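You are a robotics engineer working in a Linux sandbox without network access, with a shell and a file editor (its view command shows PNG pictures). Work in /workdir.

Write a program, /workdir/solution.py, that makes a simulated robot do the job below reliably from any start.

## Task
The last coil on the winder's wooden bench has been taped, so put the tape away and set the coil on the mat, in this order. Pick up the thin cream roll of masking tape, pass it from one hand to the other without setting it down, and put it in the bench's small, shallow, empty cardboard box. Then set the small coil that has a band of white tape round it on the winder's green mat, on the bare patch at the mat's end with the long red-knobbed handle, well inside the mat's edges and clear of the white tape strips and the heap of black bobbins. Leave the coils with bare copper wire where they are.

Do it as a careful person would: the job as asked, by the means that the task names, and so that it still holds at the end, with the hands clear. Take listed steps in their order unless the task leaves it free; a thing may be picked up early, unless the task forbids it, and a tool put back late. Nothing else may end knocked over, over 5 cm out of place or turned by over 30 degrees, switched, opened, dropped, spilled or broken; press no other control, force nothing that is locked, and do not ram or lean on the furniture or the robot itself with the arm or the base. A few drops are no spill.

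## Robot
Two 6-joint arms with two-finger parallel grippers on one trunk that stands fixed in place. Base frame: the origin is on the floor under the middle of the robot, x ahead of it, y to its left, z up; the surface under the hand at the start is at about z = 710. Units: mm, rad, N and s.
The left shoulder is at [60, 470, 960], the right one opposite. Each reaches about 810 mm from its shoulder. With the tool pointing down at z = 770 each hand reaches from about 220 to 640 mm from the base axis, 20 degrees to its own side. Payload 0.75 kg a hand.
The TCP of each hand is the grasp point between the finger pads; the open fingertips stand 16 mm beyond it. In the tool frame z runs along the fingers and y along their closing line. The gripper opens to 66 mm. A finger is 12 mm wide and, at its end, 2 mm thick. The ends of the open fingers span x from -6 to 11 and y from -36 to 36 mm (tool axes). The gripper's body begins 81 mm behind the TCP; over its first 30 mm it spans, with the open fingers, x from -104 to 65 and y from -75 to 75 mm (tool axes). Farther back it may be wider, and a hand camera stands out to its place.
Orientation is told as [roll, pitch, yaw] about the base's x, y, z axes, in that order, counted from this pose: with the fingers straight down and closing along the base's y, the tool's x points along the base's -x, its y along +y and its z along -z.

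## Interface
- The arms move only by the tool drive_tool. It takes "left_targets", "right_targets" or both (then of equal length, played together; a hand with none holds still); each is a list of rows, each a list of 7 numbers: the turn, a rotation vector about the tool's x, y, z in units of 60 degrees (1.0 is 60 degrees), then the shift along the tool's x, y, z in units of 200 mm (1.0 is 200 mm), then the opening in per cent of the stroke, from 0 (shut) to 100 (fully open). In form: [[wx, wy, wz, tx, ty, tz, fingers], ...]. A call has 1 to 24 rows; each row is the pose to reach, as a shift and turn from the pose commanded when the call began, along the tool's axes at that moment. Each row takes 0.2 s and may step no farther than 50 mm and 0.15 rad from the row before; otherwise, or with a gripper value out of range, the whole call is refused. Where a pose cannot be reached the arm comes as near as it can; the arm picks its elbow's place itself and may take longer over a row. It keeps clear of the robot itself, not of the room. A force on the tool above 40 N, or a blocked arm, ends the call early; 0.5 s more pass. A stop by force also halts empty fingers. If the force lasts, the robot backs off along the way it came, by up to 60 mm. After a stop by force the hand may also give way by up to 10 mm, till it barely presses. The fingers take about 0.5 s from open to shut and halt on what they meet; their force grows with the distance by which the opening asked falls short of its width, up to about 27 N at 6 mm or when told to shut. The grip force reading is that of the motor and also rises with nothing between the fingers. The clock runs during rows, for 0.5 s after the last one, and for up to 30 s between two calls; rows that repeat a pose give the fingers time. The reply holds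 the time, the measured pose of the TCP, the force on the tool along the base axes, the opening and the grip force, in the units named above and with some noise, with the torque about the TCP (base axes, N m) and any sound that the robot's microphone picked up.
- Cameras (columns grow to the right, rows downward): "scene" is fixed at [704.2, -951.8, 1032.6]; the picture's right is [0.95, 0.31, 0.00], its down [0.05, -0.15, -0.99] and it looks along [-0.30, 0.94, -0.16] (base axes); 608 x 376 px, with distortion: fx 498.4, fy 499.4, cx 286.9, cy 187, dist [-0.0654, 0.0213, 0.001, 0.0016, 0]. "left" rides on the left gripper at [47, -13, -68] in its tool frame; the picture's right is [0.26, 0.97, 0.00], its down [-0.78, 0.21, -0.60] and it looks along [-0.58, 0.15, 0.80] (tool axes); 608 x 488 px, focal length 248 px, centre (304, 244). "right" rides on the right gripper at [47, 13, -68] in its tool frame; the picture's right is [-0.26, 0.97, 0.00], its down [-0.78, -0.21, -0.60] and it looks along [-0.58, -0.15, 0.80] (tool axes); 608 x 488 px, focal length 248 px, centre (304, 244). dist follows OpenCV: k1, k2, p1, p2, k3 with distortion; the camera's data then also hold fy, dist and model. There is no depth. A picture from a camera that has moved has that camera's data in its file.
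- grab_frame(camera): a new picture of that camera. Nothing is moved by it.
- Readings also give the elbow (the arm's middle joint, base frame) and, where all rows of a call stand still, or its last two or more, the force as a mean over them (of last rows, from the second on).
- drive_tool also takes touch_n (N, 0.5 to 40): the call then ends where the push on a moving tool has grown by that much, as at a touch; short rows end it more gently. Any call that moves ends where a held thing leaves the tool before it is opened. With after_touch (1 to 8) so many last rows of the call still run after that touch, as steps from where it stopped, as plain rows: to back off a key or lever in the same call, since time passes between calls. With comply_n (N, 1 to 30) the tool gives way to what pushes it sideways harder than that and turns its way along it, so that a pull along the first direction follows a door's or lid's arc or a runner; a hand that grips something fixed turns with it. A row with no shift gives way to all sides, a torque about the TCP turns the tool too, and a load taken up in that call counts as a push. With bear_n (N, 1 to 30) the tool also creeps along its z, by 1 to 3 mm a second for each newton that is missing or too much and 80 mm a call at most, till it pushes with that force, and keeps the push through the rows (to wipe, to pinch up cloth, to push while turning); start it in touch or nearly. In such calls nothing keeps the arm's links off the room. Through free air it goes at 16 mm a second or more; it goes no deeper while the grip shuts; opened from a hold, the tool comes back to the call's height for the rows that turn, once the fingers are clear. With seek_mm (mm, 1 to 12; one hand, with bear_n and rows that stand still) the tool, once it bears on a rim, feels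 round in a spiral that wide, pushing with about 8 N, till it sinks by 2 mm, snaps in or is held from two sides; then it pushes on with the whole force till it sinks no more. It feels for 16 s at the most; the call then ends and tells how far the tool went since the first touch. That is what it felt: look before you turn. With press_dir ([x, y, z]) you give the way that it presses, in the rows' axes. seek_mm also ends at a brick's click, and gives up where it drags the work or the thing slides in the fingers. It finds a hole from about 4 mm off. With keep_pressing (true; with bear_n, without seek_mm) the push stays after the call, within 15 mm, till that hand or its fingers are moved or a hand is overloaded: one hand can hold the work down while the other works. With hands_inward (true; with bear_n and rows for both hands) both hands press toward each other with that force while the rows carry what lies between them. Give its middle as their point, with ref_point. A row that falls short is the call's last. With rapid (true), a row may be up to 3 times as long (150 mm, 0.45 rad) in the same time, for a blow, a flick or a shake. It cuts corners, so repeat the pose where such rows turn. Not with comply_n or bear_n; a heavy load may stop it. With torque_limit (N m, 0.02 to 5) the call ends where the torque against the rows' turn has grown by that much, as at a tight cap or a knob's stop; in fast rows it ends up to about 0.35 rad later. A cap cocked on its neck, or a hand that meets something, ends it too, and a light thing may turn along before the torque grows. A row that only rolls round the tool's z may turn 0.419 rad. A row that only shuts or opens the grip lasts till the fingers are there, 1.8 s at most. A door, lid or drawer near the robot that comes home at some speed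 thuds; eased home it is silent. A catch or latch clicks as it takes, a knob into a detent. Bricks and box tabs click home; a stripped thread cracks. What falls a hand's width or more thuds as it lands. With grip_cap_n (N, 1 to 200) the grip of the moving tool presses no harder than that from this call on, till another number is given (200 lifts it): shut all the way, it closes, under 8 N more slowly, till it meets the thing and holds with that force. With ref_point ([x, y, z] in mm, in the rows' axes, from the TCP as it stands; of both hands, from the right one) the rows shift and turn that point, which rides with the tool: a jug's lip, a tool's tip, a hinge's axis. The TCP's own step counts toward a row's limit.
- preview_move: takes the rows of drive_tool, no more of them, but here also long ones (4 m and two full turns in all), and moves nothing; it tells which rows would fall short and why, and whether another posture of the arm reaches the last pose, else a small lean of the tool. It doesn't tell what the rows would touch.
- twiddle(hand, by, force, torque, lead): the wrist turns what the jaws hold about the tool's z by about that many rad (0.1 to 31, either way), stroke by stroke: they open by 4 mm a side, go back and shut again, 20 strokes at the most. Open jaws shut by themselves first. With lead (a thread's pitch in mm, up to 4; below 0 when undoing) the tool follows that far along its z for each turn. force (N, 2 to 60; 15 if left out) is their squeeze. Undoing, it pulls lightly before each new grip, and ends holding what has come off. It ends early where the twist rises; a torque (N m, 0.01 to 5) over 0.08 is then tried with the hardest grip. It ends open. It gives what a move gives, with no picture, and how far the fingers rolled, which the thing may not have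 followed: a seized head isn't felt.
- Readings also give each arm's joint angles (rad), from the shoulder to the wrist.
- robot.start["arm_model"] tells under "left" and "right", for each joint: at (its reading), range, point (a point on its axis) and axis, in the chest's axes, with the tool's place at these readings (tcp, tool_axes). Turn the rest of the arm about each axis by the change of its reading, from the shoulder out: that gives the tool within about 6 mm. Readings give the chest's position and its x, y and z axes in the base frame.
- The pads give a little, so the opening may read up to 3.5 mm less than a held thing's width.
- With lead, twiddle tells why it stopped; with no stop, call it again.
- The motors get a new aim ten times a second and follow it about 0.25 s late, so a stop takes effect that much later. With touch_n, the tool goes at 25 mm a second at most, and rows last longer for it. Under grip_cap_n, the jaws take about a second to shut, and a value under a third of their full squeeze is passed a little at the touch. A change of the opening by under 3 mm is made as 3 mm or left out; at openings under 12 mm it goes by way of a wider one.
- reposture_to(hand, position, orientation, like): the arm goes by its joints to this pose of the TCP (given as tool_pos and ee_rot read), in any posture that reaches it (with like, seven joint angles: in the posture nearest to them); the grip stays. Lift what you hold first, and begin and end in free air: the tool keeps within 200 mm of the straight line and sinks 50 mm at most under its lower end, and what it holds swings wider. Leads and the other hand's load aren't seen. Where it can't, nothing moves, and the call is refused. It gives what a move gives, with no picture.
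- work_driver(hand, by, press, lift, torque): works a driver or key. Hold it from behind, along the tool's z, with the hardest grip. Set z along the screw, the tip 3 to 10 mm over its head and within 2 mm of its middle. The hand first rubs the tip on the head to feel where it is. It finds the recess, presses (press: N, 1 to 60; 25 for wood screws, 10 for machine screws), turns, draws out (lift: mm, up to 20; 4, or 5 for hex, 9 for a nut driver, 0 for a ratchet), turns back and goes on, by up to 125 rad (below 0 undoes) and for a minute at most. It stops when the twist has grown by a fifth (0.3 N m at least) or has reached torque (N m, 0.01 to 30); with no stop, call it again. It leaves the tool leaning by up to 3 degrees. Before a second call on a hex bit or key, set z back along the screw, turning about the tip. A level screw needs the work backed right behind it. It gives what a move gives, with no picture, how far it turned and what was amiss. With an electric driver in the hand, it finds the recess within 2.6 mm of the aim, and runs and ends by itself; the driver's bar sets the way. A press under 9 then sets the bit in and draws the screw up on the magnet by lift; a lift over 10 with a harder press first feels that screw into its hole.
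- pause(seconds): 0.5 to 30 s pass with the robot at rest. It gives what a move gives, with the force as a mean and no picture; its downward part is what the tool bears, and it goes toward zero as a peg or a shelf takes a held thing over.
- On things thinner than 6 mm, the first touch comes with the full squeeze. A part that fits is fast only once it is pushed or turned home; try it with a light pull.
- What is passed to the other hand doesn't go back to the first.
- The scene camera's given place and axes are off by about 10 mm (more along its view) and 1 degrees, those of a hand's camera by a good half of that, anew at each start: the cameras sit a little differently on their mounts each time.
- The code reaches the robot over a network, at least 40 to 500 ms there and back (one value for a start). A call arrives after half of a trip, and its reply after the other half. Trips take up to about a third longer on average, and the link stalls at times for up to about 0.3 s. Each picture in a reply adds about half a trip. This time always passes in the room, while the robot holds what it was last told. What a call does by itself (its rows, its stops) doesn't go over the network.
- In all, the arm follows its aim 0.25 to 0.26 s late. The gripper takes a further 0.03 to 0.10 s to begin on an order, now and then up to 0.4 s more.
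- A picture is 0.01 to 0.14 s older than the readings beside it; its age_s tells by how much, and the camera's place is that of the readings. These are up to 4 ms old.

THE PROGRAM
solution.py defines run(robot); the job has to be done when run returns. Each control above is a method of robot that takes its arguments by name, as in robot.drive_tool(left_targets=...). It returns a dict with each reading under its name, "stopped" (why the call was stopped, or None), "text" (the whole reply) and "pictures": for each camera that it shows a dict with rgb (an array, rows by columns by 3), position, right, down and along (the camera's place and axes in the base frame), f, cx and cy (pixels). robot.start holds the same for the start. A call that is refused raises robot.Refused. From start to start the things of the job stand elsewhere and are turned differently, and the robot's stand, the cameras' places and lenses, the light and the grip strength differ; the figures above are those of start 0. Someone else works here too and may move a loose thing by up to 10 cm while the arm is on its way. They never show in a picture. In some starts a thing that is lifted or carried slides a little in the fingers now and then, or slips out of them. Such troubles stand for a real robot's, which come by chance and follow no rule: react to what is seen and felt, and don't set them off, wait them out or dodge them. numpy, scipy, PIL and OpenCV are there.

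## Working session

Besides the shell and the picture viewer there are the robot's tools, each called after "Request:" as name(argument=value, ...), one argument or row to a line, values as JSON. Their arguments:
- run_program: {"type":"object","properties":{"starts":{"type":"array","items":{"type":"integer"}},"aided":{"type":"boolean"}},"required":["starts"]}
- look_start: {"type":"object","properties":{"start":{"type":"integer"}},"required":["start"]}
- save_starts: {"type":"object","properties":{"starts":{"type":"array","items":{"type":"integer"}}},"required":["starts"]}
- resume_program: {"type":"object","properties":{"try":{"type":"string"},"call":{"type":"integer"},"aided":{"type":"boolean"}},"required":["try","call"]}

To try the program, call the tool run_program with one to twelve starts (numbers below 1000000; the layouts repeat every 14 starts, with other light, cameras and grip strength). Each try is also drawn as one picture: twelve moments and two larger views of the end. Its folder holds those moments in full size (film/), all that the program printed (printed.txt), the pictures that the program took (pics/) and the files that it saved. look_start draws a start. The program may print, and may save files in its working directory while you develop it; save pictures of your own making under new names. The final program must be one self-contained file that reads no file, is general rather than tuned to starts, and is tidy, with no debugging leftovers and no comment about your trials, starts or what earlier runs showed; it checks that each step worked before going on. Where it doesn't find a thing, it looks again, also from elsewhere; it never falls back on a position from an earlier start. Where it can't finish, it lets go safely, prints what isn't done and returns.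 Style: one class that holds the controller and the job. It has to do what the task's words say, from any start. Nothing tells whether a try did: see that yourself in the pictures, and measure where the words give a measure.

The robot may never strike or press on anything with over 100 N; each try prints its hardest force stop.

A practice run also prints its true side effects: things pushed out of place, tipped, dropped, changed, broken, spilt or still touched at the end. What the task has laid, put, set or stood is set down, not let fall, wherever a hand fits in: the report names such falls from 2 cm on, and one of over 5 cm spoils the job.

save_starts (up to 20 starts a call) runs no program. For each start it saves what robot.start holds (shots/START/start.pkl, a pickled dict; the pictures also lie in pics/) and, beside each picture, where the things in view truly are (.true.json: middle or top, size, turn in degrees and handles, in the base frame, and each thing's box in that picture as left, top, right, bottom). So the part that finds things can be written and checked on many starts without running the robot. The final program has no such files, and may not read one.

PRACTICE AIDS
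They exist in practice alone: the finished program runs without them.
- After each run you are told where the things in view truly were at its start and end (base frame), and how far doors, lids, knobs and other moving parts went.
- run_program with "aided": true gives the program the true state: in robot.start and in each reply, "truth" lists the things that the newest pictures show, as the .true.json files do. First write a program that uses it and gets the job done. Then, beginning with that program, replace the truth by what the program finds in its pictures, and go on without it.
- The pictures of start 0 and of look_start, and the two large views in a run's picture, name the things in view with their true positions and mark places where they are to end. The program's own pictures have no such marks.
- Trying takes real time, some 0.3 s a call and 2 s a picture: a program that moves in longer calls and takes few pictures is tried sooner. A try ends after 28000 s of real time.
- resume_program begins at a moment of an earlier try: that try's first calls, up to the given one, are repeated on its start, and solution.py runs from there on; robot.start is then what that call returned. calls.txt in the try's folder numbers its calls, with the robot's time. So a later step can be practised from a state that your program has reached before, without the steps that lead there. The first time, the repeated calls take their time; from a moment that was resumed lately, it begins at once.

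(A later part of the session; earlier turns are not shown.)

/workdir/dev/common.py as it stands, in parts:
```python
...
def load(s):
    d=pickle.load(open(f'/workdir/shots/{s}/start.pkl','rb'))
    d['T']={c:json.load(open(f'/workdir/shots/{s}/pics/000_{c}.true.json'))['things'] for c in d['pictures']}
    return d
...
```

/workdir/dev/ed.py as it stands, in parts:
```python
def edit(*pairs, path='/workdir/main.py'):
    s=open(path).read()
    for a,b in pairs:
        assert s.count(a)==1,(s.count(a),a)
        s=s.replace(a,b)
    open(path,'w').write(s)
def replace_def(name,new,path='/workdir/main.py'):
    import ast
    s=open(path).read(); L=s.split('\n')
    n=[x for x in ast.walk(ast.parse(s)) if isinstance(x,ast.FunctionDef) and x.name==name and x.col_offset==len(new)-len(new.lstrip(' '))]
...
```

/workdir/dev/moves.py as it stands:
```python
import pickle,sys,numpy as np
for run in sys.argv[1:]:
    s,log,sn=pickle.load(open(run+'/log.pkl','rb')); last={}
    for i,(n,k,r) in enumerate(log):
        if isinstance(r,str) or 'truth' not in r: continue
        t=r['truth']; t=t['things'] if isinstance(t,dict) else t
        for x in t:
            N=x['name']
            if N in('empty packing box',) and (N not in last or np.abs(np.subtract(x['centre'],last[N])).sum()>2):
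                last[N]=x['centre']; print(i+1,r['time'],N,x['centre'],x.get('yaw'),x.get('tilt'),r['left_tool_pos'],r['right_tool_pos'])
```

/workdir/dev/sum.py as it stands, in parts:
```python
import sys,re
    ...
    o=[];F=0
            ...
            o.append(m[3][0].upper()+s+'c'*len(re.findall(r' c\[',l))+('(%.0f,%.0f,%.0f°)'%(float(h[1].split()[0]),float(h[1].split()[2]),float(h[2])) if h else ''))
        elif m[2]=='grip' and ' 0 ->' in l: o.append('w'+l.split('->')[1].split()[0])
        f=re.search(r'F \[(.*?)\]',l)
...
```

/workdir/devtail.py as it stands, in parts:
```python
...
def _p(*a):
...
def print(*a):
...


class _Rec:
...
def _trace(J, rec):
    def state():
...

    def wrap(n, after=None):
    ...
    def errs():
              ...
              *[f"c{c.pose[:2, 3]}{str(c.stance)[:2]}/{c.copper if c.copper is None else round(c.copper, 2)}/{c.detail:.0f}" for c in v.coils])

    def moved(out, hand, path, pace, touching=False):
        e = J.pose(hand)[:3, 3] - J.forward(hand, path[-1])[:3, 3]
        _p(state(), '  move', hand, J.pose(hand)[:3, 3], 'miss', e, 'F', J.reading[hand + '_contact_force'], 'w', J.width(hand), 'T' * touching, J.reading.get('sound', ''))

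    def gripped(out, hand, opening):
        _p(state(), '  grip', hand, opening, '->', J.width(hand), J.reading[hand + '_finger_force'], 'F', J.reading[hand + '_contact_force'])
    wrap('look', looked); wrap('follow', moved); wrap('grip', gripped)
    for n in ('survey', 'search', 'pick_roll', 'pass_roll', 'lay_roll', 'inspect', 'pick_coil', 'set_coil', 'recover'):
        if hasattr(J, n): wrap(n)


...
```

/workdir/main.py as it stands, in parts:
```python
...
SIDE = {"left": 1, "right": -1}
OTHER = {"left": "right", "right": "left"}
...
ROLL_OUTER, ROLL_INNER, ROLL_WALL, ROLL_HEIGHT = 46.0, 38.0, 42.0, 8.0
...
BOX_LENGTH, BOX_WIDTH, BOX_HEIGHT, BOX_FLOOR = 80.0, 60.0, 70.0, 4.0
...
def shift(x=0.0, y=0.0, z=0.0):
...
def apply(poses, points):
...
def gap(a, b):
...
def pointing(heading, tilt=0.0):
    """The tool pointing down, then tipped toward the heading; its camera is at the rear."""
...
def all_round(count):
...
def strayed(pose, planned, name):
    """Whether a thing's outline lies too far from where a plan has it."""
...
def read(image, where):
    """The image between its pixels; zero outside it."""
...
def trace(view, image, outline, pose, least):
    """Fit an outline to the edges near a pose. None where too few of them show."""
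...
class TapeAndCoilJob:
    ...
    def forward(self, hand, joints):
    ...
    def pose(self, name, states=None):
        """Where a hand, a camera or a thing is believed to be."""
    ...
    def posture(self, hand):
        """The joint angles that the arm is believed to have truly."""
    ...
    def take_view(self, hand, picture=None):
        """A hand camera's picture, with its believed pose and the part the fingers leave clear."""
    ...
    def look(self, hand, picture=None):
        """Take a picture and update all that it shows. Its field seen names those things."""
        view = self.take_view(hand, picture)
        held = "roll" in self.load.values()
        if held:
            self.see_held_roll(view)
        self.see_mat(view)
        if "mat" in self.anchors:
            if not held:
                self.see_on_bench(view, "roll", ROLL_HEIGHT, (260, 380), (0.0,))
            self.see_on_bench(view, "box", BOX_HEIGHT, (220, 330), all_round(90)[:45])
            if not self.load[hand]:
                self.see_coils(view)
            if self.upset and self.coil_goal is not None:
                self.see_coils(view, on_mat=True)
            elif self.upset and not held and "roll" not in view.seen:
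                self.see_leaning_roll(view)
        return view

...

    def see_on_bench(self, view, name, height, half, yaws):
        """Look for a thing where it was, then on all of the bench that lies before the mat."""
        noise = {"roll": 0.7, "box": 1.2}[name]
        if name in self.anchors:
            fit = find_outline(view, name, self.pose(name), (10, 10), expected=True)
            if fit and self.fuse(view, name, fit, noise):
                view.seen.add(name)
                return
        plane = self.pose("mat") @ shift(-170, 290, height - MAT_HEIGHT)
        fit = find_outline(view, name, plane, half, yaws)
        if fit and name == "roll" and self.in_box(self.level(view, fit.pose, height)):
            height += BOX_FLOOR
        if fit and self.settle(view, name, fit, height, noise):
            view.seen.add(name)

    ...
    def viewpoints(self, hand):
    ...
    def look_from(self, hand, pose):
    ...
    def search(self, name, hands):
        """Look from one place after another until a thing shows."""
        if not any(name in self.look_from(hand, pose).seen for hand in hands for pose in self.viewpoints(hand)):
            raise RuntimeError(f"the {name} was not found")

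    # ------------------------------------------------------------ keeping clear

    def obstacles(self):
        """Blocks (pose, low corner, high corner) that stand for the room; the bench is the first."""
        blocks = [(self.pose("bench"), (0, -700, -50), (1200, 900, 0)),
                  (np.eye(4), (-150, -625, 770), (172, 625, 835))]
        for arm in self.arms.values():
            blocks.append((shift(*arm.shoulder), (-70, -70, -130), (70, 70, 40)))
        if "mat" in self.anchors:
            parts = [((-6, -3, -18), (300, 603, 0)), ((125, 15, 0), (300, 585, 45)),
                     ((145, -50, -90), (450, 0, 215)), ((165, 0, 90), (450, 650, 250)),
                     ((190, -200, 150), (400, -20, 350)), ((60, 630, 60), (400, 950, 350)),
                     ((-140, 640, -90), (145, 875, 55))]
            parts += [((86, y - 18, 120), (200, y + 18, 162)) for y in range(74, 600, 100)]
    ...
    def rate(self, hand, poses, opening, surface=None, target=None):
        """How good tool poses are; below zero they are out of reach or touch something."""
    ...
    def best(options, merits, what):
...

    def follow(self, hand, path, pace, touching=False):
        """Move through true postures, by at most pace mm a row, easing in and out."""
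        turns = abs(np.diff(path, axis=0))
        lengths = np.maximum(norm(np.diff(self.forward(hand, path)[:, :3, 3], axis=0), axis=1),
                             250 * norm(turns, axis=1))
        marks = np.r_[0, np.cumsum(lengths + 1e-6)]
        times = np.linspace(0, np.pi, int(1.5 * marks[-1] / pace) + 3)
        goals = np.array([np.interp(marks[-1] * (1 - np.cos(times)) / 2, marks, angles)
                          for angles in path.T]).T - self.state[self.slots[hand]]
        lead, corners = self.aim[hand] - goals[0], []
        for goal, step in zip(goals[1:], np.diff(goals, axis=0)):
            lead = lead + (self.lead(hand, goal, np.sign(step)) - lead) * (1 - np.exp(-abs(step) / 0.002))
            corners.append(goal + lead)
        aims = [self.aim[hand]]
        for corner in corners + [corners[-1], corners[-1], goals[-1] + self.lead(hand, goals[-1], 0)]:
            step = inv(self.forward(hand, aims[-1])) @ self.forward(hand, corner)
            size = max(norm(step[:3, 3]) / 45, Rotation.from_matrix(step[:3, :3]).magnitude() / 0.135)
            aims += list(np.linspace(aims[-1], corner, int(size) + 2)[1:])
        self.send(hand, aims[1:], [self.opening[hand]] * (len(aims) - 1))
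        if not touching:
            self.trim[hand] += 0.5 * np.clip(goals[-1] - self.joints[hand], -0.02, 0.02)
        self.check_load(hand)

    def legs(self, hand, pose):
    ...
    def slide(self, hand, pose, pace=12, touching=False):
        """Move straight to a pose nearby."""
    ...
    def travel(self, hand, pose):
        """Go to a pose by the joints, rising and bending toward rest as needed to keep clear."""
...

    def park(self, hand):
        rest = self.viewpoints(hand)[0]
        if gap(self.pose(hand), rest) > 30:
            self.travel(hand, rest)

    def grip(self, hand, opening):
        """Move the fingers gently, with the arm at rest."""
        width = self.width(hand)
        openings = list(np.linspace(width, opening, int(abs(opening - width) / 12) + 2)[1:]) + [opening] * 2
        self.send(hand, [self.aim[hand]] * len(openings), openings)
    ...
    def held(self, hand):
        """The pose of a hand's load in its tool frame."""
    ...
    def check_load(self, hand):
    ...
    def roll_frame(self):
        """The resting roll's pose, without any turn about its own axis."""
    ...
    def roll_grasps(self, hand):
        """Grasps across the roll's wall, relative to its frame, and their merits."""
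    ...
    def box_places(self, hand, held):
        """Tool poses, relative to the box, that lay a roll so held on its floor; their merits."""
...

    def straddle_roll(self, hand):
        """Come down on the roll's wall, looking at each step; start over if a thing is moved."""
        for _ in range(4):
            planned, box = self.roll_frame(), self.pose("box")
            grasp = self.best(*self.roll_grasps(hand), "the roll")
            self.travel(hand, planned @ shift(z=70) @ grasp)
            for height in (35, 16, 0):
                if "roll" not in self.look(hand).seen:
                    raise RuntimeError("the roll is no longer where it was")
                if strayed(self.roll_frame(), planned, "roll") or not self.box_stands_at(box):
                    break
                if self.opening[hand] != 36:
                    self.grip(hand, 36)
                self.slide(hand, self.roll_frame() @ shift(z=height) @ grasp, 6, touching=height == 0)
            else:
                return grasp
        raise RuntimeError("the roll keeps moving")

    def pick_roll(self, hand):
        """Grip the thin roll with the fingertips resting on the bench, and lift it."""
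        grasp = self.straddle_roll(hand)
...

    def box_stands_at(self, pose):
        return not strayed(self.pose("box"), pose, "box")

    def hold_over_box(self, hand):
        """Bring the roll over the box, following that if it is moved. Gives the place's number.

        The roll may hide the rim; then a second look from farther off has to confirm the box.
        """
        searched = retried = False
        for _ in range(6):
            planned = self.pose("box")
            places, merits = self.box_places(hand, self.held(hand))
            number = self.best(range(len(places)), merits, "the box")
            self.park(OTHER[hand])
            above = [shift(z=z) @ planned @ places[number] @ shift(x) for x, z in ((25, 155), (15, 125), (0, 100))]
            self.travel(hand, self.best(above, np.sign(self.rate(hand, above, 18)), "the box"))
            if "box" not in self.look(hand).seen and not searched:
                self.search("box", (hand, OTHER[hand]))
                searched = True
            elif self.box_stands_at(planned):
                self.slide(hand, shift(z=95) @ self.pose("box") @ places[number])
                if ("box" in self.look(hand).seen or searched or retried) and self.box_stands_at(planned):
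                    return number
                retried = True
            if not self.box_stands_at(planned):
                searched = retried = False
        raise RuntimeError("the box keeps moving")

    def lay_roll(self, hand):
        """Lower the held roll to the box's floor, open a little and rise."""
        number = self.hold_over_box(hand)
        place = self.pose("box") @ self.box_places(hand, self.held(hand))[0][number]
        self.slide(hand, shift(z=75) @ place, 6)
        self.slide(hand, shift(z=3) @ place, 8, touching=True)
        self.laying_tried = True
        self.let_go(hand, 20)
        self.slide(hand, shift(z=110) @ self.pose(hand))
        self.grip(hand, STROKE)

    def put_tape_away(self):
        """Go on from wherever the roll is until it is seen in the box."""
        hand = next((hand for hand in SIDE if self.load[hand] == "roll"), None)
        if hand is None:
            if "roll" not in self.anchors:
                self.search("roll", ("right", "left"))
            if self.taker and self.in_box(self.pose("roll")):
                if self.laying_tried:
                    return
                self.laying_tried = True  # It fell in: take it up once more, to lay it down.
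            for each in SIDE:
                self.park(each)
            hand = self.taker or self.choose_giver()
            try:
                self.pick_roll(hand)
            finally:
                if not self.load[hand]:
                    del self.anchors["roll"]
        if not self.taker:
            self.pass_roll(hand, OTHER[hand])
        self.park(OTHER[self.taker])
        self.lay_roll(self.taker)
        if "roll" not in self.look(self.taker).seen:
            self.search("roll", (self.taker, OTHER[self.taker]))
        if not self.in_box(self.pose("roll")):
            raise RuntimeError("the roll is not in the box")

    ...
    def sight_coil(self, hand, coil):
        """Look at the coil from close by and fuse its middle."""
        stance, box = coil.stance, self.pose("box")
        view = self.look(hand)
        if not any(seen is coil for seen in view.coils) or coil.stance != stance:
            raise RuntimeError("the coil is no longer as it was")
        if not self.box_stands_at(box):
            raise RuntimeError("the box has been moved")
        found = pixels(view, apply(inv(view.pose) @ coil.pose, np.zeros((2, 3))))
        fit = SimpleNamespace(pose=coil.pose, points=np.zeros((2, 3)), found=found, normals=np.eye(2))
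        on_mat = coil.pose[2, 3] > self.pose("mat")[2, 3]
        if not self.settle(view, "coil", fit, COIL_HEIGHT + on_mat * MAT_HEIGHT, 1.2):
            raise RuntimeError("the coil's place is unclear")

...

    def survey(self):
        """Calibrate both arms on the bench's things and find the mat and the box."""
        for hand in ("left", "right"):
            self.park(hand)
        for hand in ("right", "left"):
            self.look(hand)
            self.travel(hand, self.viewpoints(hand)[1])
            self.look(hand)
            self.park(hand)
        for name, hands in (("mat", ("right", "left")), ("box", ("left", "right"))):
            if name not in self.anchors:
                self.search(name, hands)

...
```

```bash
cd /workdir && cp main.py dev/main_v20.py && python - <<'E'
import sys; sys.path.insert(0,'dev')
from ed import *
edit(('''self.see_on_bench(view, "roll", ROLL_HEIGHT, (260, 380), (0.0,))''','''self.see_on_bench(view, "roll")'''),
('''self.see_on_bench(view, "box", BOX_HEIGHT, (220, 330), all_round(90)[:45])''','''self.see_on_bench(view, "box")'''),
('''def see_on_bench(self, view, name, height, half, yaws):''','''def see_on_bench(self, view, name):'''),
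('''        noise = {"roll": 0.7, "box": 1.2}[name]
''','''        height, half, yaws, noise = {"roll": (ROLL_HEIGHT, (260, 380), (0.0,), 0.7),
                                     "box": (BOX_HEIGHT, (220, 330), all_round(90)[:45], 1.2)}[name]
'''),
('''    def follow(self, hand, path, pace, touching=False):
        """Move through true postures, by at most pace mm a row, easing in and out."""
''','''    def play(self, hand, path, pace):
        """Move through true postures, by at most pace mm a row, easing in and out."""
'''),
('''        if not touching:
            self.trim[hand] += 0.5 * np.clip(goals[-1] - self.joints[hand], -0.02, 0.02)
        self.check_load(hand)
''','''
    def follow(self, hand, path, pace, touching=False):
        """Play a path and check the outcome. A hand that is held up goes back the way it came."""
        self.play(hand, path, pace)
        if gap(self.pose(hand), self.forward(hand, path[-1])) > (18 if touching else 12):
            self.play(hand, path[::-1], pace)
            raise RuntimeError(f"something is in the {hand} hand's way")
        if not touching:
            self.trim[hand] += 0.5 * np.clip(path[-1] - self.posture(hand), -0.02, 0.02)
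        self.check_load(hand)
'''),
('''    def box_stands_at(self, pose):
        return not strayed(self.pose("box"), pose, "box")

''',''),
('''            raise RuntimeError(f"the {name} was not found")
''','''            raise RuntimeError(f"the {name} was not found")

    def box_stays(self, planned, view, doubt):
        """Whether the box stands as planned, by this view or else by one from the resting hand.

        In doubt, a box that neither of them shows counts as moved and is searched for.
        """
        if "box" not in view.seen:
            view = self.take_view(OTHER[view.hand])
            self.see_on_bench(view, "box")
        if doubt and "box" not in view.seen:
            self.search("box", (view.hand, OTHER[view.hand]))
            return False
        return not strayed(self.pose("box"), planned, "box")
'''),
('''        if not self.box_stands_at(box):
            raise RuntimeError("the box has been moved")''','''        if not self.box_stays(box, view, doubt=not self.upset):
            raise RuntimeError("the box may have been moved")'''))
replace_def('park','''    def park(self, hand):
        """Rest a hand out of the way; if it is empty, with its camera on the box."""
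        side, rest = SIDE[hand], self.viewpoints(hand)[0]
        if "box" in self.anchors and not self.load[hand]:
            aside = 210 + max(side * self.pose("box")[1, 3], 0)
            rest = shift(380, side * aside, 1000) @ pointing(side * np.pi / 2, -0.95)
        if abs(apply(self.pose(hand) - rest, 100 * np.eye(3))).max() > 30:
            self.travel(hand, rest)
''')
replace_def('straddle_roll','''    def straddle_roll(self, hand):
        """Come down on the roll's wall, looking at each step; start over if a thing is moved."""
        for number in range(6):
            self.park(OTHER[hand])
            planned, box = self.roll_frame(), self.pose("box")
            grasp = self.best(*self.roll_grasps(hand), "the roll")
            self.travel(hand, planned @ shift(z=70) @ grasp)
            for height in (35, 16, 0):
                view = self.look(hand)
                if not self.box_stays(box, view, doubt=number < 2) or strayed(self.roll_frame(), planned, "roll"):
                    break
                if "roll" not in view.seen:
                    raise RuntimeError("the roll is no longer where it was")
                if self.opening[hand] != 36:
                    self.grip(hand, 36)
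                self.slide(hand, self.roll_frame() @ shift(z=height) @ grasp, 6, touching=height == 0)
            else:
                return grasp
        raise RuntimeError("the roll keeps moving")
''')
replace_def('hold_over_box','''    def hold_over_box(self, hand):
        """Bring the roll over the box, following that if it is moved. Gives the chosen place's index."""
        for number in range(6):
            self.park(OTHER[hand])
            planned = self.pose("box")
            places, merits = self.box_places(hand, self.held(hand))
            choice = self.best(range(len(places)), merits, "the box")
            above = [shift(z=z) @ planned @ places[choice] @ shift(x) for x, z in ((25, 155), (15, 125), (0, 100))]
            self.travel(hand, self.best(above, np.sign(self.rate(hand, above, 18)), "the box"))
            if self.box_stays(planned, self.look(hand), doubt=number < 2):
                self.slide(hand, shift(z=95) @ self.pose("box") @ places[choice])
                if self.box_stays(planned, self.look(hand), doubt=number < 1):
                    return choice
        raise RuntimeError("the box keeps moving")
''')
edit(('''        number = self.hold_over_box(hand)
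        place = self.pose("box") @ self.box_places(hand, self.held(hand))[0][number]''','''        choice = self.hold_over_box(hand)
        place = self.pose("box") @ self.box_places(hand, self.held(hand))[0][choice]'''),
('''        self.park(OTHER[self.taker])
        self.lay_roll''','''        self.lay_roll'''))
replace_def('survey','''    def survey(self):
        """Find the mat and the box, and calibrate both arms on the bench's things."""
        for hand, number in (("right", 0), ("right", 1), ("left", 1)):
            self.look_from(hand, self.viewpoints(hand)[number])
        for name, hands in (("mat", ("right", "left")), ("box", ("left", "right"))):
            if name not in self.anchors:
                self.search(name, hands)
        for hand in SIDE:
            self.park(hand)
            self.look(hand)
''')
edit(("    wrap('look', looked);","""    def stays(out, planned, view, doubt):
        _p(state(), '  stays', view.hand, out, 'own' if 'box' in view.seen else 'watch %s' % sorted(last[0].seen), *errs())
    last = [None]
    wrap('take_view', lambda v, *a: last.__setitem__(0, v)); wrap('box_stays', stays)
    wrap('look', looked);"""),path='devtail.py')
edit(("        elif m[2]=='grip'","        elif m[2]=='stays': o[-1]+=('' if ' own' in l else '+' if \"'box'\" in l else '?')+('' if 'True' in l else '!')\n        elif m[2]=='grip'"),path='dev/sum.py')
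E
grep -n box_stands_at main.py; time python dev/mock.py 0 104
```

```text
25 12 b [467.  40.] [327. -41. -96.] [ 273. -211.] [ 550. -299.]  (4, 'pass_roll') (0.18, 1, 'pick_roll', 1029)
0 failed
real	2m20.800s
user	4m27.425s
sys	0m7.387s
```

```bash
cd /workdir && cat main.py devtail.py dev/inj_move.py > solution.py && python -c "import solution"
```

```text
(no output)
```

Request:
run_program(
  starts=[21,9,2,0,5,12],
  aided=true,
)

```text
start 21: the program ran to its end; ended at 347 s after 128 calls; force stops 0; side effects: none; picture: runs/021_start21/film.png
truly, at the start (base frame, mm): started masking tape roll middle [503.0, -91.0, 714.0], turned -75.0 degrees; empty packing box middle [295.0, -11.0, 745.0], turned 156.0 degrees; taped coil middle [477.0, -187.0, 719.0], turned 167.0 degrees; green mat top [605.0, -205.0, 800.0], turned -90.0 degrees; loosely wound reject coil middle [372.0, -320.0, 719.0], turned -90.0 degrees; wound coil middle [648.0, -226.0, 937.0], turned -90.0 degrees; tape strip middle [557.0, 30.0, 800.0], turned -86.0 degrees; tape strip middle [559.0, 44.0, 800.0], turned -86.0 degrees; tape strip middle [559.0, 59.0, 800.0], turned -86.0 degrees; tape strip middle [557.0, 15.0, 800.0], turned -86.0 degrees; tape strip middle [560.0, 0.0, 800.0], turned -86.0 degrees; tape strip middle [559.0, -13.0, 800.0], turned -87.0 degrees; tape strip length middle [569.0, 31.0, 800.0], turned to -0.1 degrees (shut 0.0, open 110.0); wound coil middle [648.0, 74.0, 937.0], turned -90.0 degrees; tape strip length middle [570.0, 16.0, 800.0], turned to -0.1 degrees (shut 0.0, open 110.0); tape strip middle [560.0, -29.0, 800.0], turned -87.0 degrees
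truly, at the end (base frame, mm): started masking tape roll middle [323.0, -73.0, 718.0], turned -96.0 degrees; empty packing box middle [318.0, -74.0, 745.0], turned 157.0 degrees; taped coil middle [592.0, -216.0, 809.0], turned 78.0 degrees; green mat top [605.0, -205.0, 800.0], turned -90.0 degrees; tape strip middle [559.0, 249.0, 800.0], turned -86.0 degrees; tape strip middle [557.0, 263.0, 800.0], turned -86.0 degrees; wound coil middle [648.0, -226.0, 937.0], turned -90.0 degrees; loosely wound reject coil middle [372.0, -320.0, 719.0], turned -90.0 degrees; wound coil middle [648.0, 174.0, 937.0], turned -90.0 degrees; tape strip middle [556.0, 132.0, 800.0], turned -87.0 degrees; wound coil middle [648.0, 274.0, 937.0], turned -90.0 degrees; tape strip length middle [570.0, 148.0, 800.0], turned to -0.1 degrees (shut 0.0, open 110.0); tape strip middle [560.0, 117.0, 800.0], turned -87.0 degrees; tape strip length middle [568.0, 132.0, 800.0], turned to -0.1 degrees (shut 0.0, open 110.0); tape strip middle [558.0, 103.0, 800.0], turned -87.0 degrees; tape strip length middle [582.0, 149.0, 800.0], turned to 0.1 degrees (shut 0.0, open 110.0)
truly, parts that move: tape strip length turns from 0 (shut) to 110 (open) degrees: -0.1 at the start, -0.1 to -0.1 on the way, -0.1 at the end; tape strip length turns from 0 (shut) to 110 (open) degrees: -0.1 at the start, -0.1 to -0.1 on the way, -0.1 at the end; tape strip length turns from 0 (shut) to 110 (open) degrees: 0.1 at the start, 0.1 to 0.1 on the way, 0.1 at the end; tape strip length turns from 0 (shut) to 110 (open) degrees: -0.1 at the start, -0.1 to -0.1 on the way, -0.1 at the end; turret clamp lever turns from 0 (shut) to 55 (open) degrees: -0 at the start, -0 to -0 on the way, -0 at the end; tape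 strip length turns from 0 (shut) to 110 (open) degrees: -0.1 at the start, -0.1 to -0.1 on the way, -0.1 at the end; tape strip length turns from 0 (shut) to 110 (open) degrees: -0.1 at the start, -0.1 to -0.1 on the way, -0.1 at the end; tape strip length turns from 0 (shut) to 110 (open) degrees: 0.1 at the start, 0.1 to 0.1 on the way, 0.1 at the end
Trouble: the coil is no longer as it was
Done: the tape is in the box and the taped coil is on the mat.

start 9: the program ran to its end; ended at 314 s after 118 calls; force stops 0; side effects: none; picture: runs/021_start9/film.png
truly, at the start (base frame, mm): started masking tape roll middle [481.0, -97.0, 714.0], turned 1.0 degrees; empty packing box middle [285.0, -75.0, 745.0], turned 113.0 degrees; taped coil middle [248.0, -242.0, 719.0], turned 50.0 degrees; green mat top [605.0, -255.0, 800.0], turned -90.0 degrees; tape strip middle [557.0, -20.0, 800.0], turned -86.0 degrees; tape strip middle [559.0, -6.0, 800.0], turned -86.0 degrees; tape strip middle [557.0, -35.0, 800.0], turned -86.0 degrees; tape strip middle [559.0, 9.0, 800.0], turned -86.0 degrees; tape strip middle [559.0, 23.0, 800.0], turned -86.0 degrees; tape strip middle [557.0, 39.0, 800.0], turned -87.0 degrees; tape strip middle [560.0, -49.0, 800.0], turned -86.0 degrees; wound coil middle [648.0, -276.0, 937.0], turned -90.0 degrees; tape strip middle [559.0, -63.0, 800.0], turned -87.0 degrees; tape strip middle [558.0, 54.0, 800.0], turned -87.0 degrees; tape strip length middle [569.0, -19.0, 800.0], turned to -0.1 degrees (shut 0.0, open 110.0); tape strip middle [560.0, -78.0, 800.0], turned -87.0 degrees
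truly, at the end (base frame, mm): started masking tape roll middle [337.0, -1.0, 718.0], turned 150.0 degrees; empty packing box middle [334.0, 7.0, 745.0], turned 113.0 degrees; taped coil middle [600.0, -264.0, 809.0], turned -122.0 degrees; green mat top [605.0, -255.0, 800.0], turned -90.0 degrees; tape strip middle [558.0, -153.0, 800.0], turned -85.0 degrees; tape strip middle [559.0, 170.0, 800.0], turned -86.0 degrees; tape strip middle [558.0, 156.0, 800.0], turned -86.0 degrees; wound coil middle [648.0, 224.0, 937.0], turned -90.0 degrees; wound coil middle [648.0, -176.0, 937.0], turned -90.0 degrees; tape strip length middle [570.0, -152.0, 800.0], turned to -0.1 degrees (shut 0.0, open 110.0); tape strip middle [559.0, 141.0, 800.0], turned -86.0 degrees; tape strip length middle [570.0, 157.0, 800.0], turned to -0.1 degrees (shut 0.0, open 110.0); wound coil middle [648.0, -276.0, 937.0], turned -90.0 degrees; tape strip middle [559.0, 126.0, 800.0], turned -86.0 degrees; tape strip middle [557.0, 112.0, 800.0], turned -87.0 degrees; tape strip length middle [572.0, 142.0, 800.0], turned to -0.1 degrees (shut 0.0, open 110.0)
truly, parts that move: tape strip length turns from 0 (shut) to 110 (open) degrees: -0.1 at the start, -0.1 to -0.1 on the way, -0.1 at the end; tape strip length turns from 0 (shut) to 110 (open) degrees: -0.1 at the start, -0.1 to -0.1 on the way, -0.1 at the end; turret clamp lever turns from 0 (shut) to 55 (open) degrees: -0 at the start, -0 to -0 on the way, -0 at the end; tape strip length turns from 0 (shut) to 110 (open) degrees: 0.1 at the start, 0.1 to 0.1 on the way, 0.1 at the end; tape strip length turns from 0 (shut) to 110 (open) degrees: -0.1 at the start, -0.1 to -0.1 on the way, -0.1 at the end; tape strip length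 turns from 0 (shut) to 110 (open) degrees: 0 at the start, 0 to 0 on the way, 0 at the end; tape strip length turns from 0 (shut) to 110 (open) degrees: 0.1 at the start, 0.1 to 0.1 on the way, 0.1 at the end; tape strip length turns from 0 (shut) to 110 (open) degrees: -0.1 at the start, -0.1 to -0.1 on the way, -0.1 at the end
Trouble: the coil is no longer as it was
Done: the tape is in the box and the taped coil is on the mat.

start 2: the program ran to its end; ended at 291 s after 115 calls; force stops 0; side effects: none; picture: runs/021_start2/film.png
truly, at the start (base frame, mm): started masking tape roll middle [535.0, -112.0, 714.0], turned 73.0 degrees; empty packing box middle [425.0, 210.0, 745.0], turned 30.0 degrees; taped coil middle [486.0, -210.0, 719.0], turned 12.0 degrees; green mat top [655.0, -205.0, 800.0], turned -90.0 degrees; wound coil middle [698.0, -226.0, 937.0], turned -90.0 degrees; loosely wound reject coil middle [461.0, -320.0, 719.0], turned -90.0 degrees; wound coil middle [698.0, -126.0, 937.0], turned -90.0 degrees; wound coil middle [698.0, -26.0, 937.0], turned -90.0 degrees; tape strip middle [606.0, 132.0, 800.0], turned -87.0 degrees; tape strip middle [607.0, 88.0, 800.0], turned -87.0 degrees; tape strip middle [610.0, 117.0, 800.0], turned -87.0 degrees; tape strip middle [609.0, 73.0, 800.0], turned -86.0 degrees; tape strip middle [608.0, 147.0, 800.0], turned -87.0 degrees; tape strip middle [607.0, 162.0, 800.0], turned -87.0 degrees; tape strip middle [609.0, 59.0, 800.0], turned -86.0 degrees; tape strip middle [609.0, 44.0, 800.0], turned -86.0 degrees
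truly, at the end (base frame, mm): started masking tape roll middle [437.0, 213.0, 718.0], turned 139.0 degrees; empty packing box middle [425.0, 210.0, 745.0], turned 30.0 degrees; taped coil middle [644.0, -219.0, 809.0], turned -107.0 degrees; green mat top [655.0, -205.0, 800.0], turned -90.0 degrees; loosely wound reject coil middle [461.0, -320.0, 719.0], turned -90.0 degrees; brown scrap box middle [603.0, 456.0, 780.0], turned -86.0 degrees; tape strip middle [607.0, -125.0, 800.0], turned -85.0 degrees; tape strip middle [608.0, -103.0, 800.0], turned -85.0 degrees; tape strip length middle [620.0, -124.0, 800.0], turned to -0.1 degrees (shut 0.0, open 110.0); wound coil middle [698.0, -226.0, 937.0], turned -90.0 degrees; tape strip length middle [620.0, -102.0, 800.0], turned to -0.1 degrees (shut 0.0, open 110.0); tape strip length middle [632.0, -123.0, 800.0], turned to 0.1 degrees (shut 0.0, open 110.0); wound coil middle [698.0, -126.0, 937.0], turned -90.0 degrees; tape strip middle [607.0, 263.0, 800.0], turned -86.0 degrees; tape strip length middle [632.0, -101.0, 800.0], turned to 0.1 degrees (shut 0.0, open 110.0); tape strip length middle [643.0, -122.0, 800.0], turned to 0.0 degrees (shut 0.0, open 110.0)
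truly, parts that move: tape strip length turns from 0 (shut) to 110 (open) degrees: -0.1 at the start, -0.1 to -0.1 on the way, -0.1 at the end; turret clamp lever turns from 0 (shut) to 55 (open) degrees: -0 at the start, -0 to -0 on the way, -0 at the end; tape strip length turns from 0 (shut) to 110 (open) degrees: -0.1 at the start, -0.1 to -0.1 on the way, -0.1 at the end; tape strip length turns from 0 (shut) to 110 (open) degrees: 0.1 at the start, 0.1 to 0.1 on the way, 0.1 at the end; tape strip length turns from 0 (shut) to 110 (open) degrees: 0 at the start, 0 to 0 on the way, 0 at the end; tape strip length turns from 0 (shut) to 110 (open) degrees: 0 at the start, 0 to 0 on the way, 0 at the end; tape strip length turns from 0 (shut) to 110 (open) degrees: -0.1 at the start, -0.1 to -0.1 on the way, -0.1 at the end; tape strip length turns from 0 (shut) to 110 (open) degrees: -0.1 at the start, -0.1 to -0.1 on the way, -0.1 at the end
Trouble: the coil is no longer as it was
Done: the tape is in the box and the taped coil is on the mat.

start 0: the program ran to its end; ended at 365 s after 122 calls; force stops 0; side effects: none; picture: runs/021_start0/film.png
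truly, at the start (base frame, mm): started masking tape roll middle [550.0, -203.0, 714.0], turned -63.0 degrees; empty packing box middle [328.0, 27.0, 745.0], turned -28.0 degrees; taped coil middle [428.0, -291.0, 719.0], turned -122.0 degrees; green mat top [655.0, -305.0, 800.0], turned -90.0 degrees; tape strip middle [610.0, 17.0, 800.0], turned -87.0 degrees; tape strip middle [609.0, -27.0, 800.0], turned -86.0 degrees; tape strip middle [609.0, -41.0, 800.0], turned -86.0 degrees; wound coil middle [698.0, -326.0, 937.0], turned -90.0 degrees; wound coil middle [698.0, 74.0, 937.0], turned -90.0 degrees; wound coil middle [698.0, -26.0, 937.0], turned -90.0 degrees; loosely wound reject coil middle [259.0, -420.0, 719.0], turned -90.0 degrees; tape strip end middle [678.0, 23.0, 805.0], turned to 71.7 degrees (shut 0.0, open 110.0); wound coil middle [698.0, 174.0, 937.0], turned -90.0 degrees; wound coil middle [698.0, -126.0, 937.0], turned -90.0 degrees; tape strip end middle [681.0, -62.0, 800.0], turned to -0.0 degrees (shut 0.0, open 110.0); wound coil middle [698.0, -226.0, 937.0], turned -90.0 degrees
truly, at the end (base frame, mm): started masking tape roll middle [341.0, 18.0, 718.0], turned 170.0 degrees; empty packing box middle [334.0, 25.0, 745.0], turned -28.0 degrees; taped coil middle [647.0, -317.0, 809.0], turned -31.0 degrees; green mat top [655.0, -305.0, 800.0], turned -90.0 degrees; tape strip middle [610.0, -129.0, 800.0], turned -87.0 degrees; tape strip middle [609.0, -113.0, 800.0], turned -87.0 degrees; tape strip middle [607.0, 163.0, 800.0], turned -86.0 degrees; wound coil middle [698.0, -226.0, 937.0], turned -90.0 degrees; tape strip middle [610.0, -100.0, 800.0], turned -86.0 degrees; tape strip length middle [622.0, -128.0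, 800.0], turned to -0.1 degrees (shut 0.0, open 110.0); tape strip middle [609.0, 149.0, 800.0], turned -86.0 degrees; tape strip middle [607.0, -85.0, 800.0], turned -86.0 degrees; tape strip length middle [622.0, -113.0, 800.0], turned to -0.1 degrees (shut 0.0, open 110.0); tape strip length middle [619.0, 164.0, 800.0], turned to -0.1 degrees (shut 0.0, open 110.0); tape strip middle [610.0, 134.0, 800.0], turned -86.0 degrees; tape strip length middle [622.0, -99.0, 800.0], turned to -0.1 degrees (shut 0.0, open 110.0)
truly, parts that move: tape strip end turns from 0 (shut) to 110 (open) degrees: 71.7 at the start, 71.7 to 71.7 on the way, 71.7 at the end; tape strip end turns from 0 (shut) to 110 (open) degrees: -0 at the start, -0 to -0 on the way, -0 at the end; turret clamp lever turns from 0 (shut) to 55 (open) degrees: -0 at the start, -0 to -0 on the way, -0 at the end; green start button slides from 0 (shut) to 4 (open) mm: -0 at the start, -0 to -0 on the way, -0 at the end; red stop button slides from 0 (shut) to 4 (open) mm: -0 at the start, -0 to -0 on the way, -0 at the end; emergency stop knob slides from 0 (shut) to 7 (open) mm: 0 at the start, 0 to 0 on the way, 0 at the end; tape strip length turns from 0 (shut) to 110 (open) degrees: -0.1 at the start, -0.1 to -0.1 on the way, -0.1 at the end; tape strip length turns from 0 (shut) to 110 (open) degrees: -0.1 at the start, -0.1 to -0.1 on the way, -0.1 at the end
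Trouble: the coil is no longer as it was
Done: the tape is in the box and the taped coil is on the mat.

start 5: the program ran to its end; ended at 302 s after 110 calls; force stops 0; side effects: none; picture: runs/021_start5/film.png
truly, at the start (base frame, mm): started masking tape roll middle [356.0, -92.0, 714.0], turned 15.0 degrees; empty packing box middle [381.0, 162.0, 745.0], turned 52.0 degrees; taped coil middle [328.0, -194.0, 719.0], turned 169.0 degrees; green mat top [605.0, -205.0, 800.0], turned -90.0 degrees; tape strip middle [557.0, 88.0, 800.0], turned -87.0 degrees; tape strip middle [559.0, 73.0, 800.0], turned -86.0 degrees; tape strip middle [559.0, 59.0, 800.0], turned -86.0 degrees; tape strip middle [559.0, 44.0, 800.0], turned -86.0 degrees; tape strip middle [558.0, 103.0, 800.0], turned -87.0 degrees; tape strip middle [557.0, 30.0, 800.0], turned -86.0 degrees; tape strip middle [556.0, 132.0, 800.0], turned -87.0 degrees; tape strip middle [560.0, 117.0, 800.0], turned -87.0 degrees; tape strip middle [557.0, 15.0, 800.0], turned -86.0 degrees; tape strip length middle [569.0, 89.0, 800.0], turned to -0.1 degrees (shut 0.0, open 110.0); tape strip length middle [571.0, 74.0, 800.0], turned to -0.1 degrees (shut 0.0, open 110.0); tape strip length middle [571.0, 59.0, 800.0], turned to -0.1 degrees (shut 0.0, open 110.0)
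truly, at the end (base frame, mm): started masking tape roll middle [388.0, 168.0, 718.0], turned 12.0 degrees; empty packing box middle [381.0, 162.0, 745.0], turned 52.0 degrees; taped coil middle [594.0, -220.0, 809.0], turned -122.0 degrees; green mat top [605.0, -205.0, 800.0], turned -90.0 degrees; wound coil middle [648.0, -226.0, 937.0], turned -90.0 degrees; tape strip middle [557.0, 263.0, 800.0], turned -86.0 degrees; wound coil middle [648.0, 274.0, 937.0], turned -90.0 degrees; tape strip length middle [570.0, -124.0, 800.0], turned to -0.1 degrees (shut 0.0, open 110.0); tape strip middle [558.0, -103.0, 800.0], turned -85.0 degrees; wound coil middle [648.0, -126.0, 937.0], turned -90.0 degrees; brown scrap box middle [553.0, 456.0, 780.0], turned -86.0 degrees; tape strip middle [559.0, 249.0, 800.0], turned -86.0 degrees; tape strip length middle [569.0, 264.0, 800.0], turned to -0.1 degrees (shut 0.0, open 110.0); tape strip length middle [570.0, -102.0, 800.0], turned to -0.1 degrees (shut 0.0, open 110.0); tape strip length middle [582.0, -123.0, 800.0], turned to 0.1 degrees (shut 0.0, open 110.0); tape strip middle [560.0, 234.0, 800.0], turned -86.0 degrees
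truly, parts that move: tape strip length turns from 0 (shut) to 110 (open) degrees: -0.1 at the start, -0.1 to -0.1 on the way, -0.1 at the end; tape strip length turns from 0 (shut) to 110 (open) degrees: -0.1 at the start, -0.1 to -0.1 on the way, -0.1 at the end; tape strip length turns from 0 (shut) to 110 (open) degrees: -0.1 at the start, -0.1 to -0.1 on the way, -0.1 at the end; turret clamp lever turns from 0 (shut) to 55 (open) degrees: -0 at the start, -0 to -0 on the way, -0 at the end; red stop button slides from 0 (shut) to 4 (open) mm: -0 at the start, -0 to -0 on the way, -0 at the end; yellow reset button slides from 0 (shut) to 4 (open) mm: -0 at the start, -0 to -0 on the way, -0 at the end; emergency stop knob slides from 0 (shut) to 7 (open) mm: 0 at the start, 0 to 0 on the way, 0 at the end; tape strip length turns from 0 (shut) to 110 (open) degrees: -0.1 at the start, -0.1 to -0.1 on the way, -0.1 at the end
Trouble: the coil is no longer as it was
Done: the tape is in the box and the taped coil is on the mat.

start 12: the program ran to its end; ended at 328 s after 114 calls; force stops 0; side effects: none; picture: runs/021_start12/film.png
truly, at the start (base frame, mm): started masking tape roll middle [406.0, -151.0, 714.0], turned 44.0 degrees; empty packing box middle [310.0, 126.0, 745.0], turned -151.0 degrees; taped coil middle [360.0, -252.0, 719.0], turned 73.0 degrees; green mat top [605.0, -255.0, 800.0], turned -90.0 degrees; tape strip middle [556.0, 82.0, 800.0], turned -87.0 degrees; tape strip middle [558.0, 54.0, 800.0], turned -87.0 degrees; tape strip middle [558.0, 98.0, 800.0], turned -87.0 degrees; tape strip middle [557.0, 39.0, 800.0], turned -87.0 degrees; tape strip middle [560.0, 68.0, 800.0], turned -87.0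 degrees; tape strip middle [557.0, 112.0, 800.0], turned -87.0 degrees; tape strip middle [559.0, 23.0, 800.0], turned -86.0 degrees; tape strip middle [559.0, 126.0, 800.0], turned -86.0 degrees; tape strip middle [559.0, 9.0, 800.0], turned -86.0 degrees; tape strip length middle [568.0, 82.0, 800.0], turned to -0.1 degrees (shut 0.0, open 110.0); tape strip middle [559.0, 141.0, 800.0], turned -86.0 degrees; tape strip length middle [570.0, 54.0, 800.0], turned to -0.1 degrees (shut 0.0, open 110.0)
truly, at the end (base frame, mm): started masking tape roll middle [316.0, 130.0, 718.0], turned -56.0 degrees; empty packing box middle [310.0, 126.0, 745.0], turned -151.0 degrees; taped coil middle [594.0, -273.0, 809.0], turned 148.0 degrees; green mat top [605.0, -255.0, 800.0], turned -90.0 degrees; tape strip middle [557.0, -175.0, 800.0], turned -85.0 degrees; wound coil middle [648.0, -176.0, 937.0], turned -90.0 degrees; wound coil middle [648.0, -276.0, 937.0], turned -90.0 degrees; brown scrap box middle [553.0, 406.0, 780.0], turned -86.0 degrees; tape strip middle [557.0, 213.0, 800.0], turned -86.0 degrees; wound coil middle [648.0, 224.0, 937.0], turned -90.0 degrees; tape strip length middle [569.0, 214.0, 800.0], turned to -0.1 degrees (shut 0.0, open 110.0); tape strip middle [559.0, 199.0, 800.0], turned -86.0 degrees; broken bobbin middle [500.0, 370.0, 723.0], turned -90.0 degrees; tape strip middle [560.0, -78.0, 800.0], turned -87.0 degrees; tape strip length middle [581.0, 215.0, 800.0], turned to 0.1 degrees (shut 0.0, open 110.0); tape strip length middle [571.0, 200.0, 800.0], turned to -0.1 degrees (shut 0.0, open 110.0)
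truly, parts that move: tape strip length turns from 0 (shut) to 110 (open) degrees: -0.1 at the start, -0.1 to -0.1 on the way, -0.1 at the end; tape strip length turns from 0 (shut) to 110 (open) degrees: -0.1 at the start, -0.1 to -0.1 on the way, -0.1 at the end; turret clamp lever turns from 0 (shut) to 55 (open) degrees: -0 at the start, -0 to -0 on the way, -0 at the end; emergency stop knob slides from 0 (shut) to 7 (open) mm: 0 at the start, 0 to 0 on the way, 0 at the end; yellow reset button slides from 0 (shut) to 4 (open) mm: -0 at the start, -0 to -0 on the way, -0 at the end; tape strip length turns from 0 (shut) to 110 (open) degrees: -0.1 at the start, -0.1 to -0.1 on the way, -0.1 at the end; tape strip length turns from 0 (shut) to 110 (open) degrees: -0.1 at the start, -0.1 to -0.1 on the way, -0.1 at the end; tape strip length turns from 0 (shut) to 110 (open) degrees: -0.1 at the start, -0.1 to -0.1 on the way, -0.1 at the end
Trouble: the coil is no longer as it was
Done: the tape is in the box and the taped coil is on the mat.
```

```bash
cd /workdir && python dev/sum.py runs/021_* | cut -c1-900; python dev/moves.py runs/021_start21
```

```text
021_start0 F18 Rmrcc Rbmrc Lbm Lbmrcc Rbmc |17PICK_ROLL <<SHIFT roll [39.1 -9.8]>> Rr+ Rr+ Rr+ Rr+ w6.6 Rr(4,8,-12°) |37PASS_ROLL Lbrc(4,8,-12°) Lr(3,7,-10°) Lr(3,9,-11°) w6.8 |52LAY_ROLL <<SHIFT box [ -8.8 -65.3]>> Lr(4,2,0°)+! Lbr(3,3,0°) Lr(3,3,0°)? Lbrc Rmc |79PICK_COIL <<SHIFT insp [-29.3  50.6]>> |79INSPECT R |81INSPECT Rc Rmcc |87INSPECT Rc <<SHIFT coil [86.8 11.2]>> R <<Trouble: the coil is no longer as it was>> |92RECOVER |92PICK_COIL |92INSPECT Rc Rmcc |97INSPECT Rc Rc+ Rc+ w21.2 |109SET_COIL Rm |119RECOVER <<cpu 16 s>>
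021_start12 F14 Rmrcc Rmrc Lbm Lbmrccc Rbmrcc |17PICK_ROLL <<SHIFT roll [-72.6 -58. ]>> Rrc+ Rr+ Rr+ Rr+ w6.2 Rr(5,7,0°) |37PASS_ROLL Lr(5,8,2°) Lr(5,7,2°) Lr(5,7,2°) w5.6 |52LAY_ROLL <<SHIFT box [ 13.5 -66.9]>> Lbr(4,4,3°)! Lbr(4,5,2°) Lbr(4,5,3°) Lbr Rmc |73PICK_COIL <<SHIFT insp [12.7 81.3]>> |73INSPECT Rc |75INSPECT Rc Rmcc |81INSPECT Rc <<SHIFT coil [ 78.5 -20.8]>> Rc <<Trouble: the coil is no longer as it was>> |86RECOVER |86PICK_COIL |86INSPECT R |90INSPECT Rc Rc+ Rc+ w21.2 |102SET_COIL R |111RECOVER <<cpu 16 s>>
021_start2 F22 Rmc Rmrcc Lbr Lbmr Rbm |17PICK_ROLL <<SHIFT roll [66.9  2.7]>> Rr+ Rr+ Rr+ Rr+ w6.5 Rr(4,8,-11°) |37PASS_ROLL Lrc(3,7,-12°) Lrc(3,7,-11°) Lr(4,6,-12°) w6.5 |54LAY_ROLL <<SHIFT box [  5.4 -42.9]>> Lbr(5,2,1°)! Lbr(5,2,1°) Lbr(5,3,1°) Lbr Rmcc |75PICK_COIL <<SHIFT insp [-61.5  -2.9]>> |75INSPECT Rcc Rmc |81INSPECT Rc <<SHIFT coil [-53.1  28.6]>> Rc <<Trouble: the coil is no longer as it was>> |86RECOVER |86PICK_COIL |86INSPECT Rcc |88INSPECT Rc Rcc+ Rcc+ w23.4 |101SET_COIL R |112RECOVER <<cpu 15 s>>
021_start21 F31 Rmcc Rbmrcc Lbmr Lbmrcc Rbmc |17PICK_ROLL <<SHIFT roll [-30.  -59.1]>> Rrc+! Rr+ Rr+ Rrc+ w6.1 Rr(5,7,1°) |38PASS_ROLL Lbrc(5,7,3°) Lbr(5,7,3°) Lbr(4,6,3°) w5.8 |54LAY_ROLL <<SHIFT box [-46.8  -1.8]>> Lr(3,5,1°) |60SEARCH Rbmc(3,5,1°)+! Lbr(3,7,2°) Lbr(3,7,2°) Lbrc Rbmrc |84PICK_COIL <<SHIFT insp [-54.  -14.3]>> |84INSPECT Rc |86INSPECT Rc Rbmrc |91INSPECT Rc <<SHIFT coil [34.4 32.3]>> Rc <<Trouble: the coil is no longer as it was>> |97RECOVER |97PICK_COIL |97INSPECT Rc |99INSPECT Rc Rcc+ Rc+ w25.2 |114SET_COIL R |125RECOVER <<cpu 16 s>>
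021_start5 F14 Rmrcc Rmrc Lbm Lbmrc Rbmrcc |17PICK_ROLL <<SHIFT roll [-69.7  46.2]>> Rrc+ Rr+ Rr+ Rr+ w5.4 Rr(2,8,-1°) |37PASS_ROLL Lmr(2,6,1°) Lr(2,6,1°) Lr(2,6,1°) w5.8 |52LAY_ROLL <<SHIFT box [ 28.4 -32.4]>> Lbr(4,3,-0°)! Lbr(3,4,0°) Lbr(3,4,0°) Lbmrc Rmr |73PICK_COIL <<SHIFT insp [-51.2 -36.8]>> |73INSPECT Rc |75INSPECT Rc Rmcc |80INSPECT Rc <<SHIFT coil [-43.1  44.1]>> Rc <<Trouble: the coil is no longer as it was>> |84RECOVER |84PICK_COIL |84INSPECT R |86INSPECT Rc Rc+ Rc+ w23.0 |98SET_COIL R |107RECOVER <<cpu 15 s>>
021_start9 F17 Rmcc Rbmr Lmr Lbmrc Rbmrcc |16PICK_ROLL <<SHIFT roll [-93.1  23. ]>> Rr+! Rr+ Rr+ Rr+ w6.7 Rr(4,8,-1°) |36PASS_ROLL Lbr(4,7,-2°) Lr(4,7,-2°) Lbr(4,7,-1°) w6.4 |50LAY_ROLL <<SHIFT box [-74.   59.1]>> Lbr(5,1,0°)! Lbr(5,2,1°) Lbr(5,2,1°) Lbr Rmr |74PICK_COIL <<SHIFT insp [ 31.6 -52.3]>> |74INSPECT Rcc Rmrcc |81INSPECT Rc <<SHIFT coil [28.4 -3.5]>> Rc <<Trouble: the coil is no longer as it was>> |87RECOVER |87PICK_COIL |87INSPECT Rc |90INSPECT Rc Rc+ Rc+ w23.3 |104SET_COIL R |115RECOVER <<cpu 14 s>>
1 1.7 empty packing box [295.0, -11.0, 745.0] 156.0 0 [350.0, 51.8, 1017.1] [381.1, -328.1, 1015.4]
18 48.9 empty packing box [316.0, -67.0, 745.0] 157.0 0 [378.5, 210.8, 1000.9] [429.0, -140.7, 827.8]
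19 51.8 empty packing box [320.0, -76.0, 745.0] 157.0 0 [378.4, 210.8, 1001.0] [442.6, -116.5, 790.2]
75 186.5 empty packing box [318.0, -74.0, 745.0] 157.0 0 [302.5, -50.6, 738.8] [373.5, -283.4, 988.4]
```

```bash
cd /workdir && python dev/moves.py runs/021_start0; grep "^\[\(6[2-9]\|7[0-3]\) " runs/021_start0/trace.txt | cut -c1-190; echo; python - <<'E'
import re
L=open('/workdir/runs/021_start21/trace.txt').read().split('\n')
for i,l in enumerate(L):
    f=re.search(r'F \[(.*?)\]',l)
    if f and sum(float(x)**2 for x in f[1].split(','))**.5>20: print(l[:170])
E
grep -n "^\[3[0-6] " runs/021_start21/trace.txt | cut -c1-190
```

```text
1 1.7 empty packing box [328.0, 27.0, 745.0] -28.0 0 [351.8, 39.0, 987.3] [390.9, -449.6, 1053.2]
69 190.1 empty packing box [334.0, 25.0, 745.0] -28.0 0 [306.0, 26.9, 735.3] [379.2, -207.6, 998.6]
[62 t=174]   move left [305.8  47.2 886.4] miss [ 0.5  0.  -0.2] F [6.9, -10.5, 0.4] w 6.6  
[63 t=174]   look left ['box', 'roll'] roll[ 3.6 -4.6  1.8]tilt180 box[ 4.  -6.8  0.5] mat[-7.8 -4.4  0.5] z710.5 held [ 3.4 36.5  2.6] n [ 0.2 -1.2]
[63 t=174]   stays left True own roll[ 3.6 -4.6  1.8]tilt180 box[ 4.  -6.8  0.5] mat[-7.8 -4.4  0.5]
[64 t=179]   move left [303.8  20.9 823.9] miss [-0.1  0.9 -1.9] F [4.6, -7.2, -1.1] w 6.8  
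[65 t=179]   look left ['roll'] roll[ 2.3 -4.7  1.3]tilt179 box[ 4.  -6.8  0.5] mat[-7.8 -4.4  0.5] z710.5 held [ 3.4 36.4  2.9] n [ 0.  -1.4]
[66 t=179]   stays left True watch [] roll[ 2.3 -4.7  1.3]tilt179 box[ 4.  -6.8  0.5] mat[-7.8 -4.4  0.5]
[67 t=184]   move left [304.6  21.  807.1] miss [0.2 1.1 1.3] F [-3.2, 5.8, -2.8] w 6.6  
[68 t=188]   move left [303.4  19.2 733.2] miss [-0.9 -0.7 -0.7] F [6.9, -12.5, -2.2] w 6.8 T 
[69 t=190]   grip left 20 -> 19.6 0.1 F [4.5, -8.9, -2.4]
[70 t=195]   move left [304.2  18.2 843.3] miss [ 0.7 -1.1 -0.1] F [7.9, -12.8, -0.2] w 19.6  
[71 t=197]   grip left 66.0 -> 65.6 0.0 F [-4.0, 6.1, -2.3]
[72 t=197]   look left ['box', 'roll'] roll[-2.8 -2.8  1.4]tilt180 box[-3.1 -2.8  1.8] mat[-8.9 -3.3  1.5] z711.5  c[ 419.1 -297.6]up/0.09/5

[58 t=142]   move left [240.7 -69.7 880.4] miss [-1.2  2.3 -6.8] F [9.8, -29.0, 1.1] w 5.8  
[69 t=173]   move left [293.  -65.4 856.2] miss [-0.3 -0.9 -1.1] F [9.7, -23.0, 0.0] w 5.8  
27:[30 t=70]   move right [ 472.3 -117.9  744.6] miss [2.1 0.5 1.1] F [7.4, 7.4, -3.4] w 36.0  
28:[31 t=70]   look right ['roll'] roll[-0.3 -0.7  1.6] box[0.2 2.6 1.6] mat[-3.7 -2.1  1.6] z711.6  c[544.  -87.1]No/0.5/0
29:[32 t=70]   stays right True watch ['box'] roll[-0.3 -0.7  1.7] box[0.2 2.7 1.7] mat[-3.8 -2.1  1.7]
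30:[33 t=73]   move right [ 469.3 -118.7  728.9] miss [-0.9 -0.2  1.2] F [-9.6, -7.8, -0.7] w 36.0 T 
31:[34 t=75]   grip right 18 -> 18.0 0.1 F [-6.2, -4.8, -1.7]
32:[35 t=77]   move right [ 470.3 -118.2  727.4] miss [0.1 0.3 2.7] F [7.4, 6.7, -2.9] w 18.0 T 
33:[36 t=79]   grip right 0 -> 6.1 31.9 F [-2.0, -1.0, 0.3]
```

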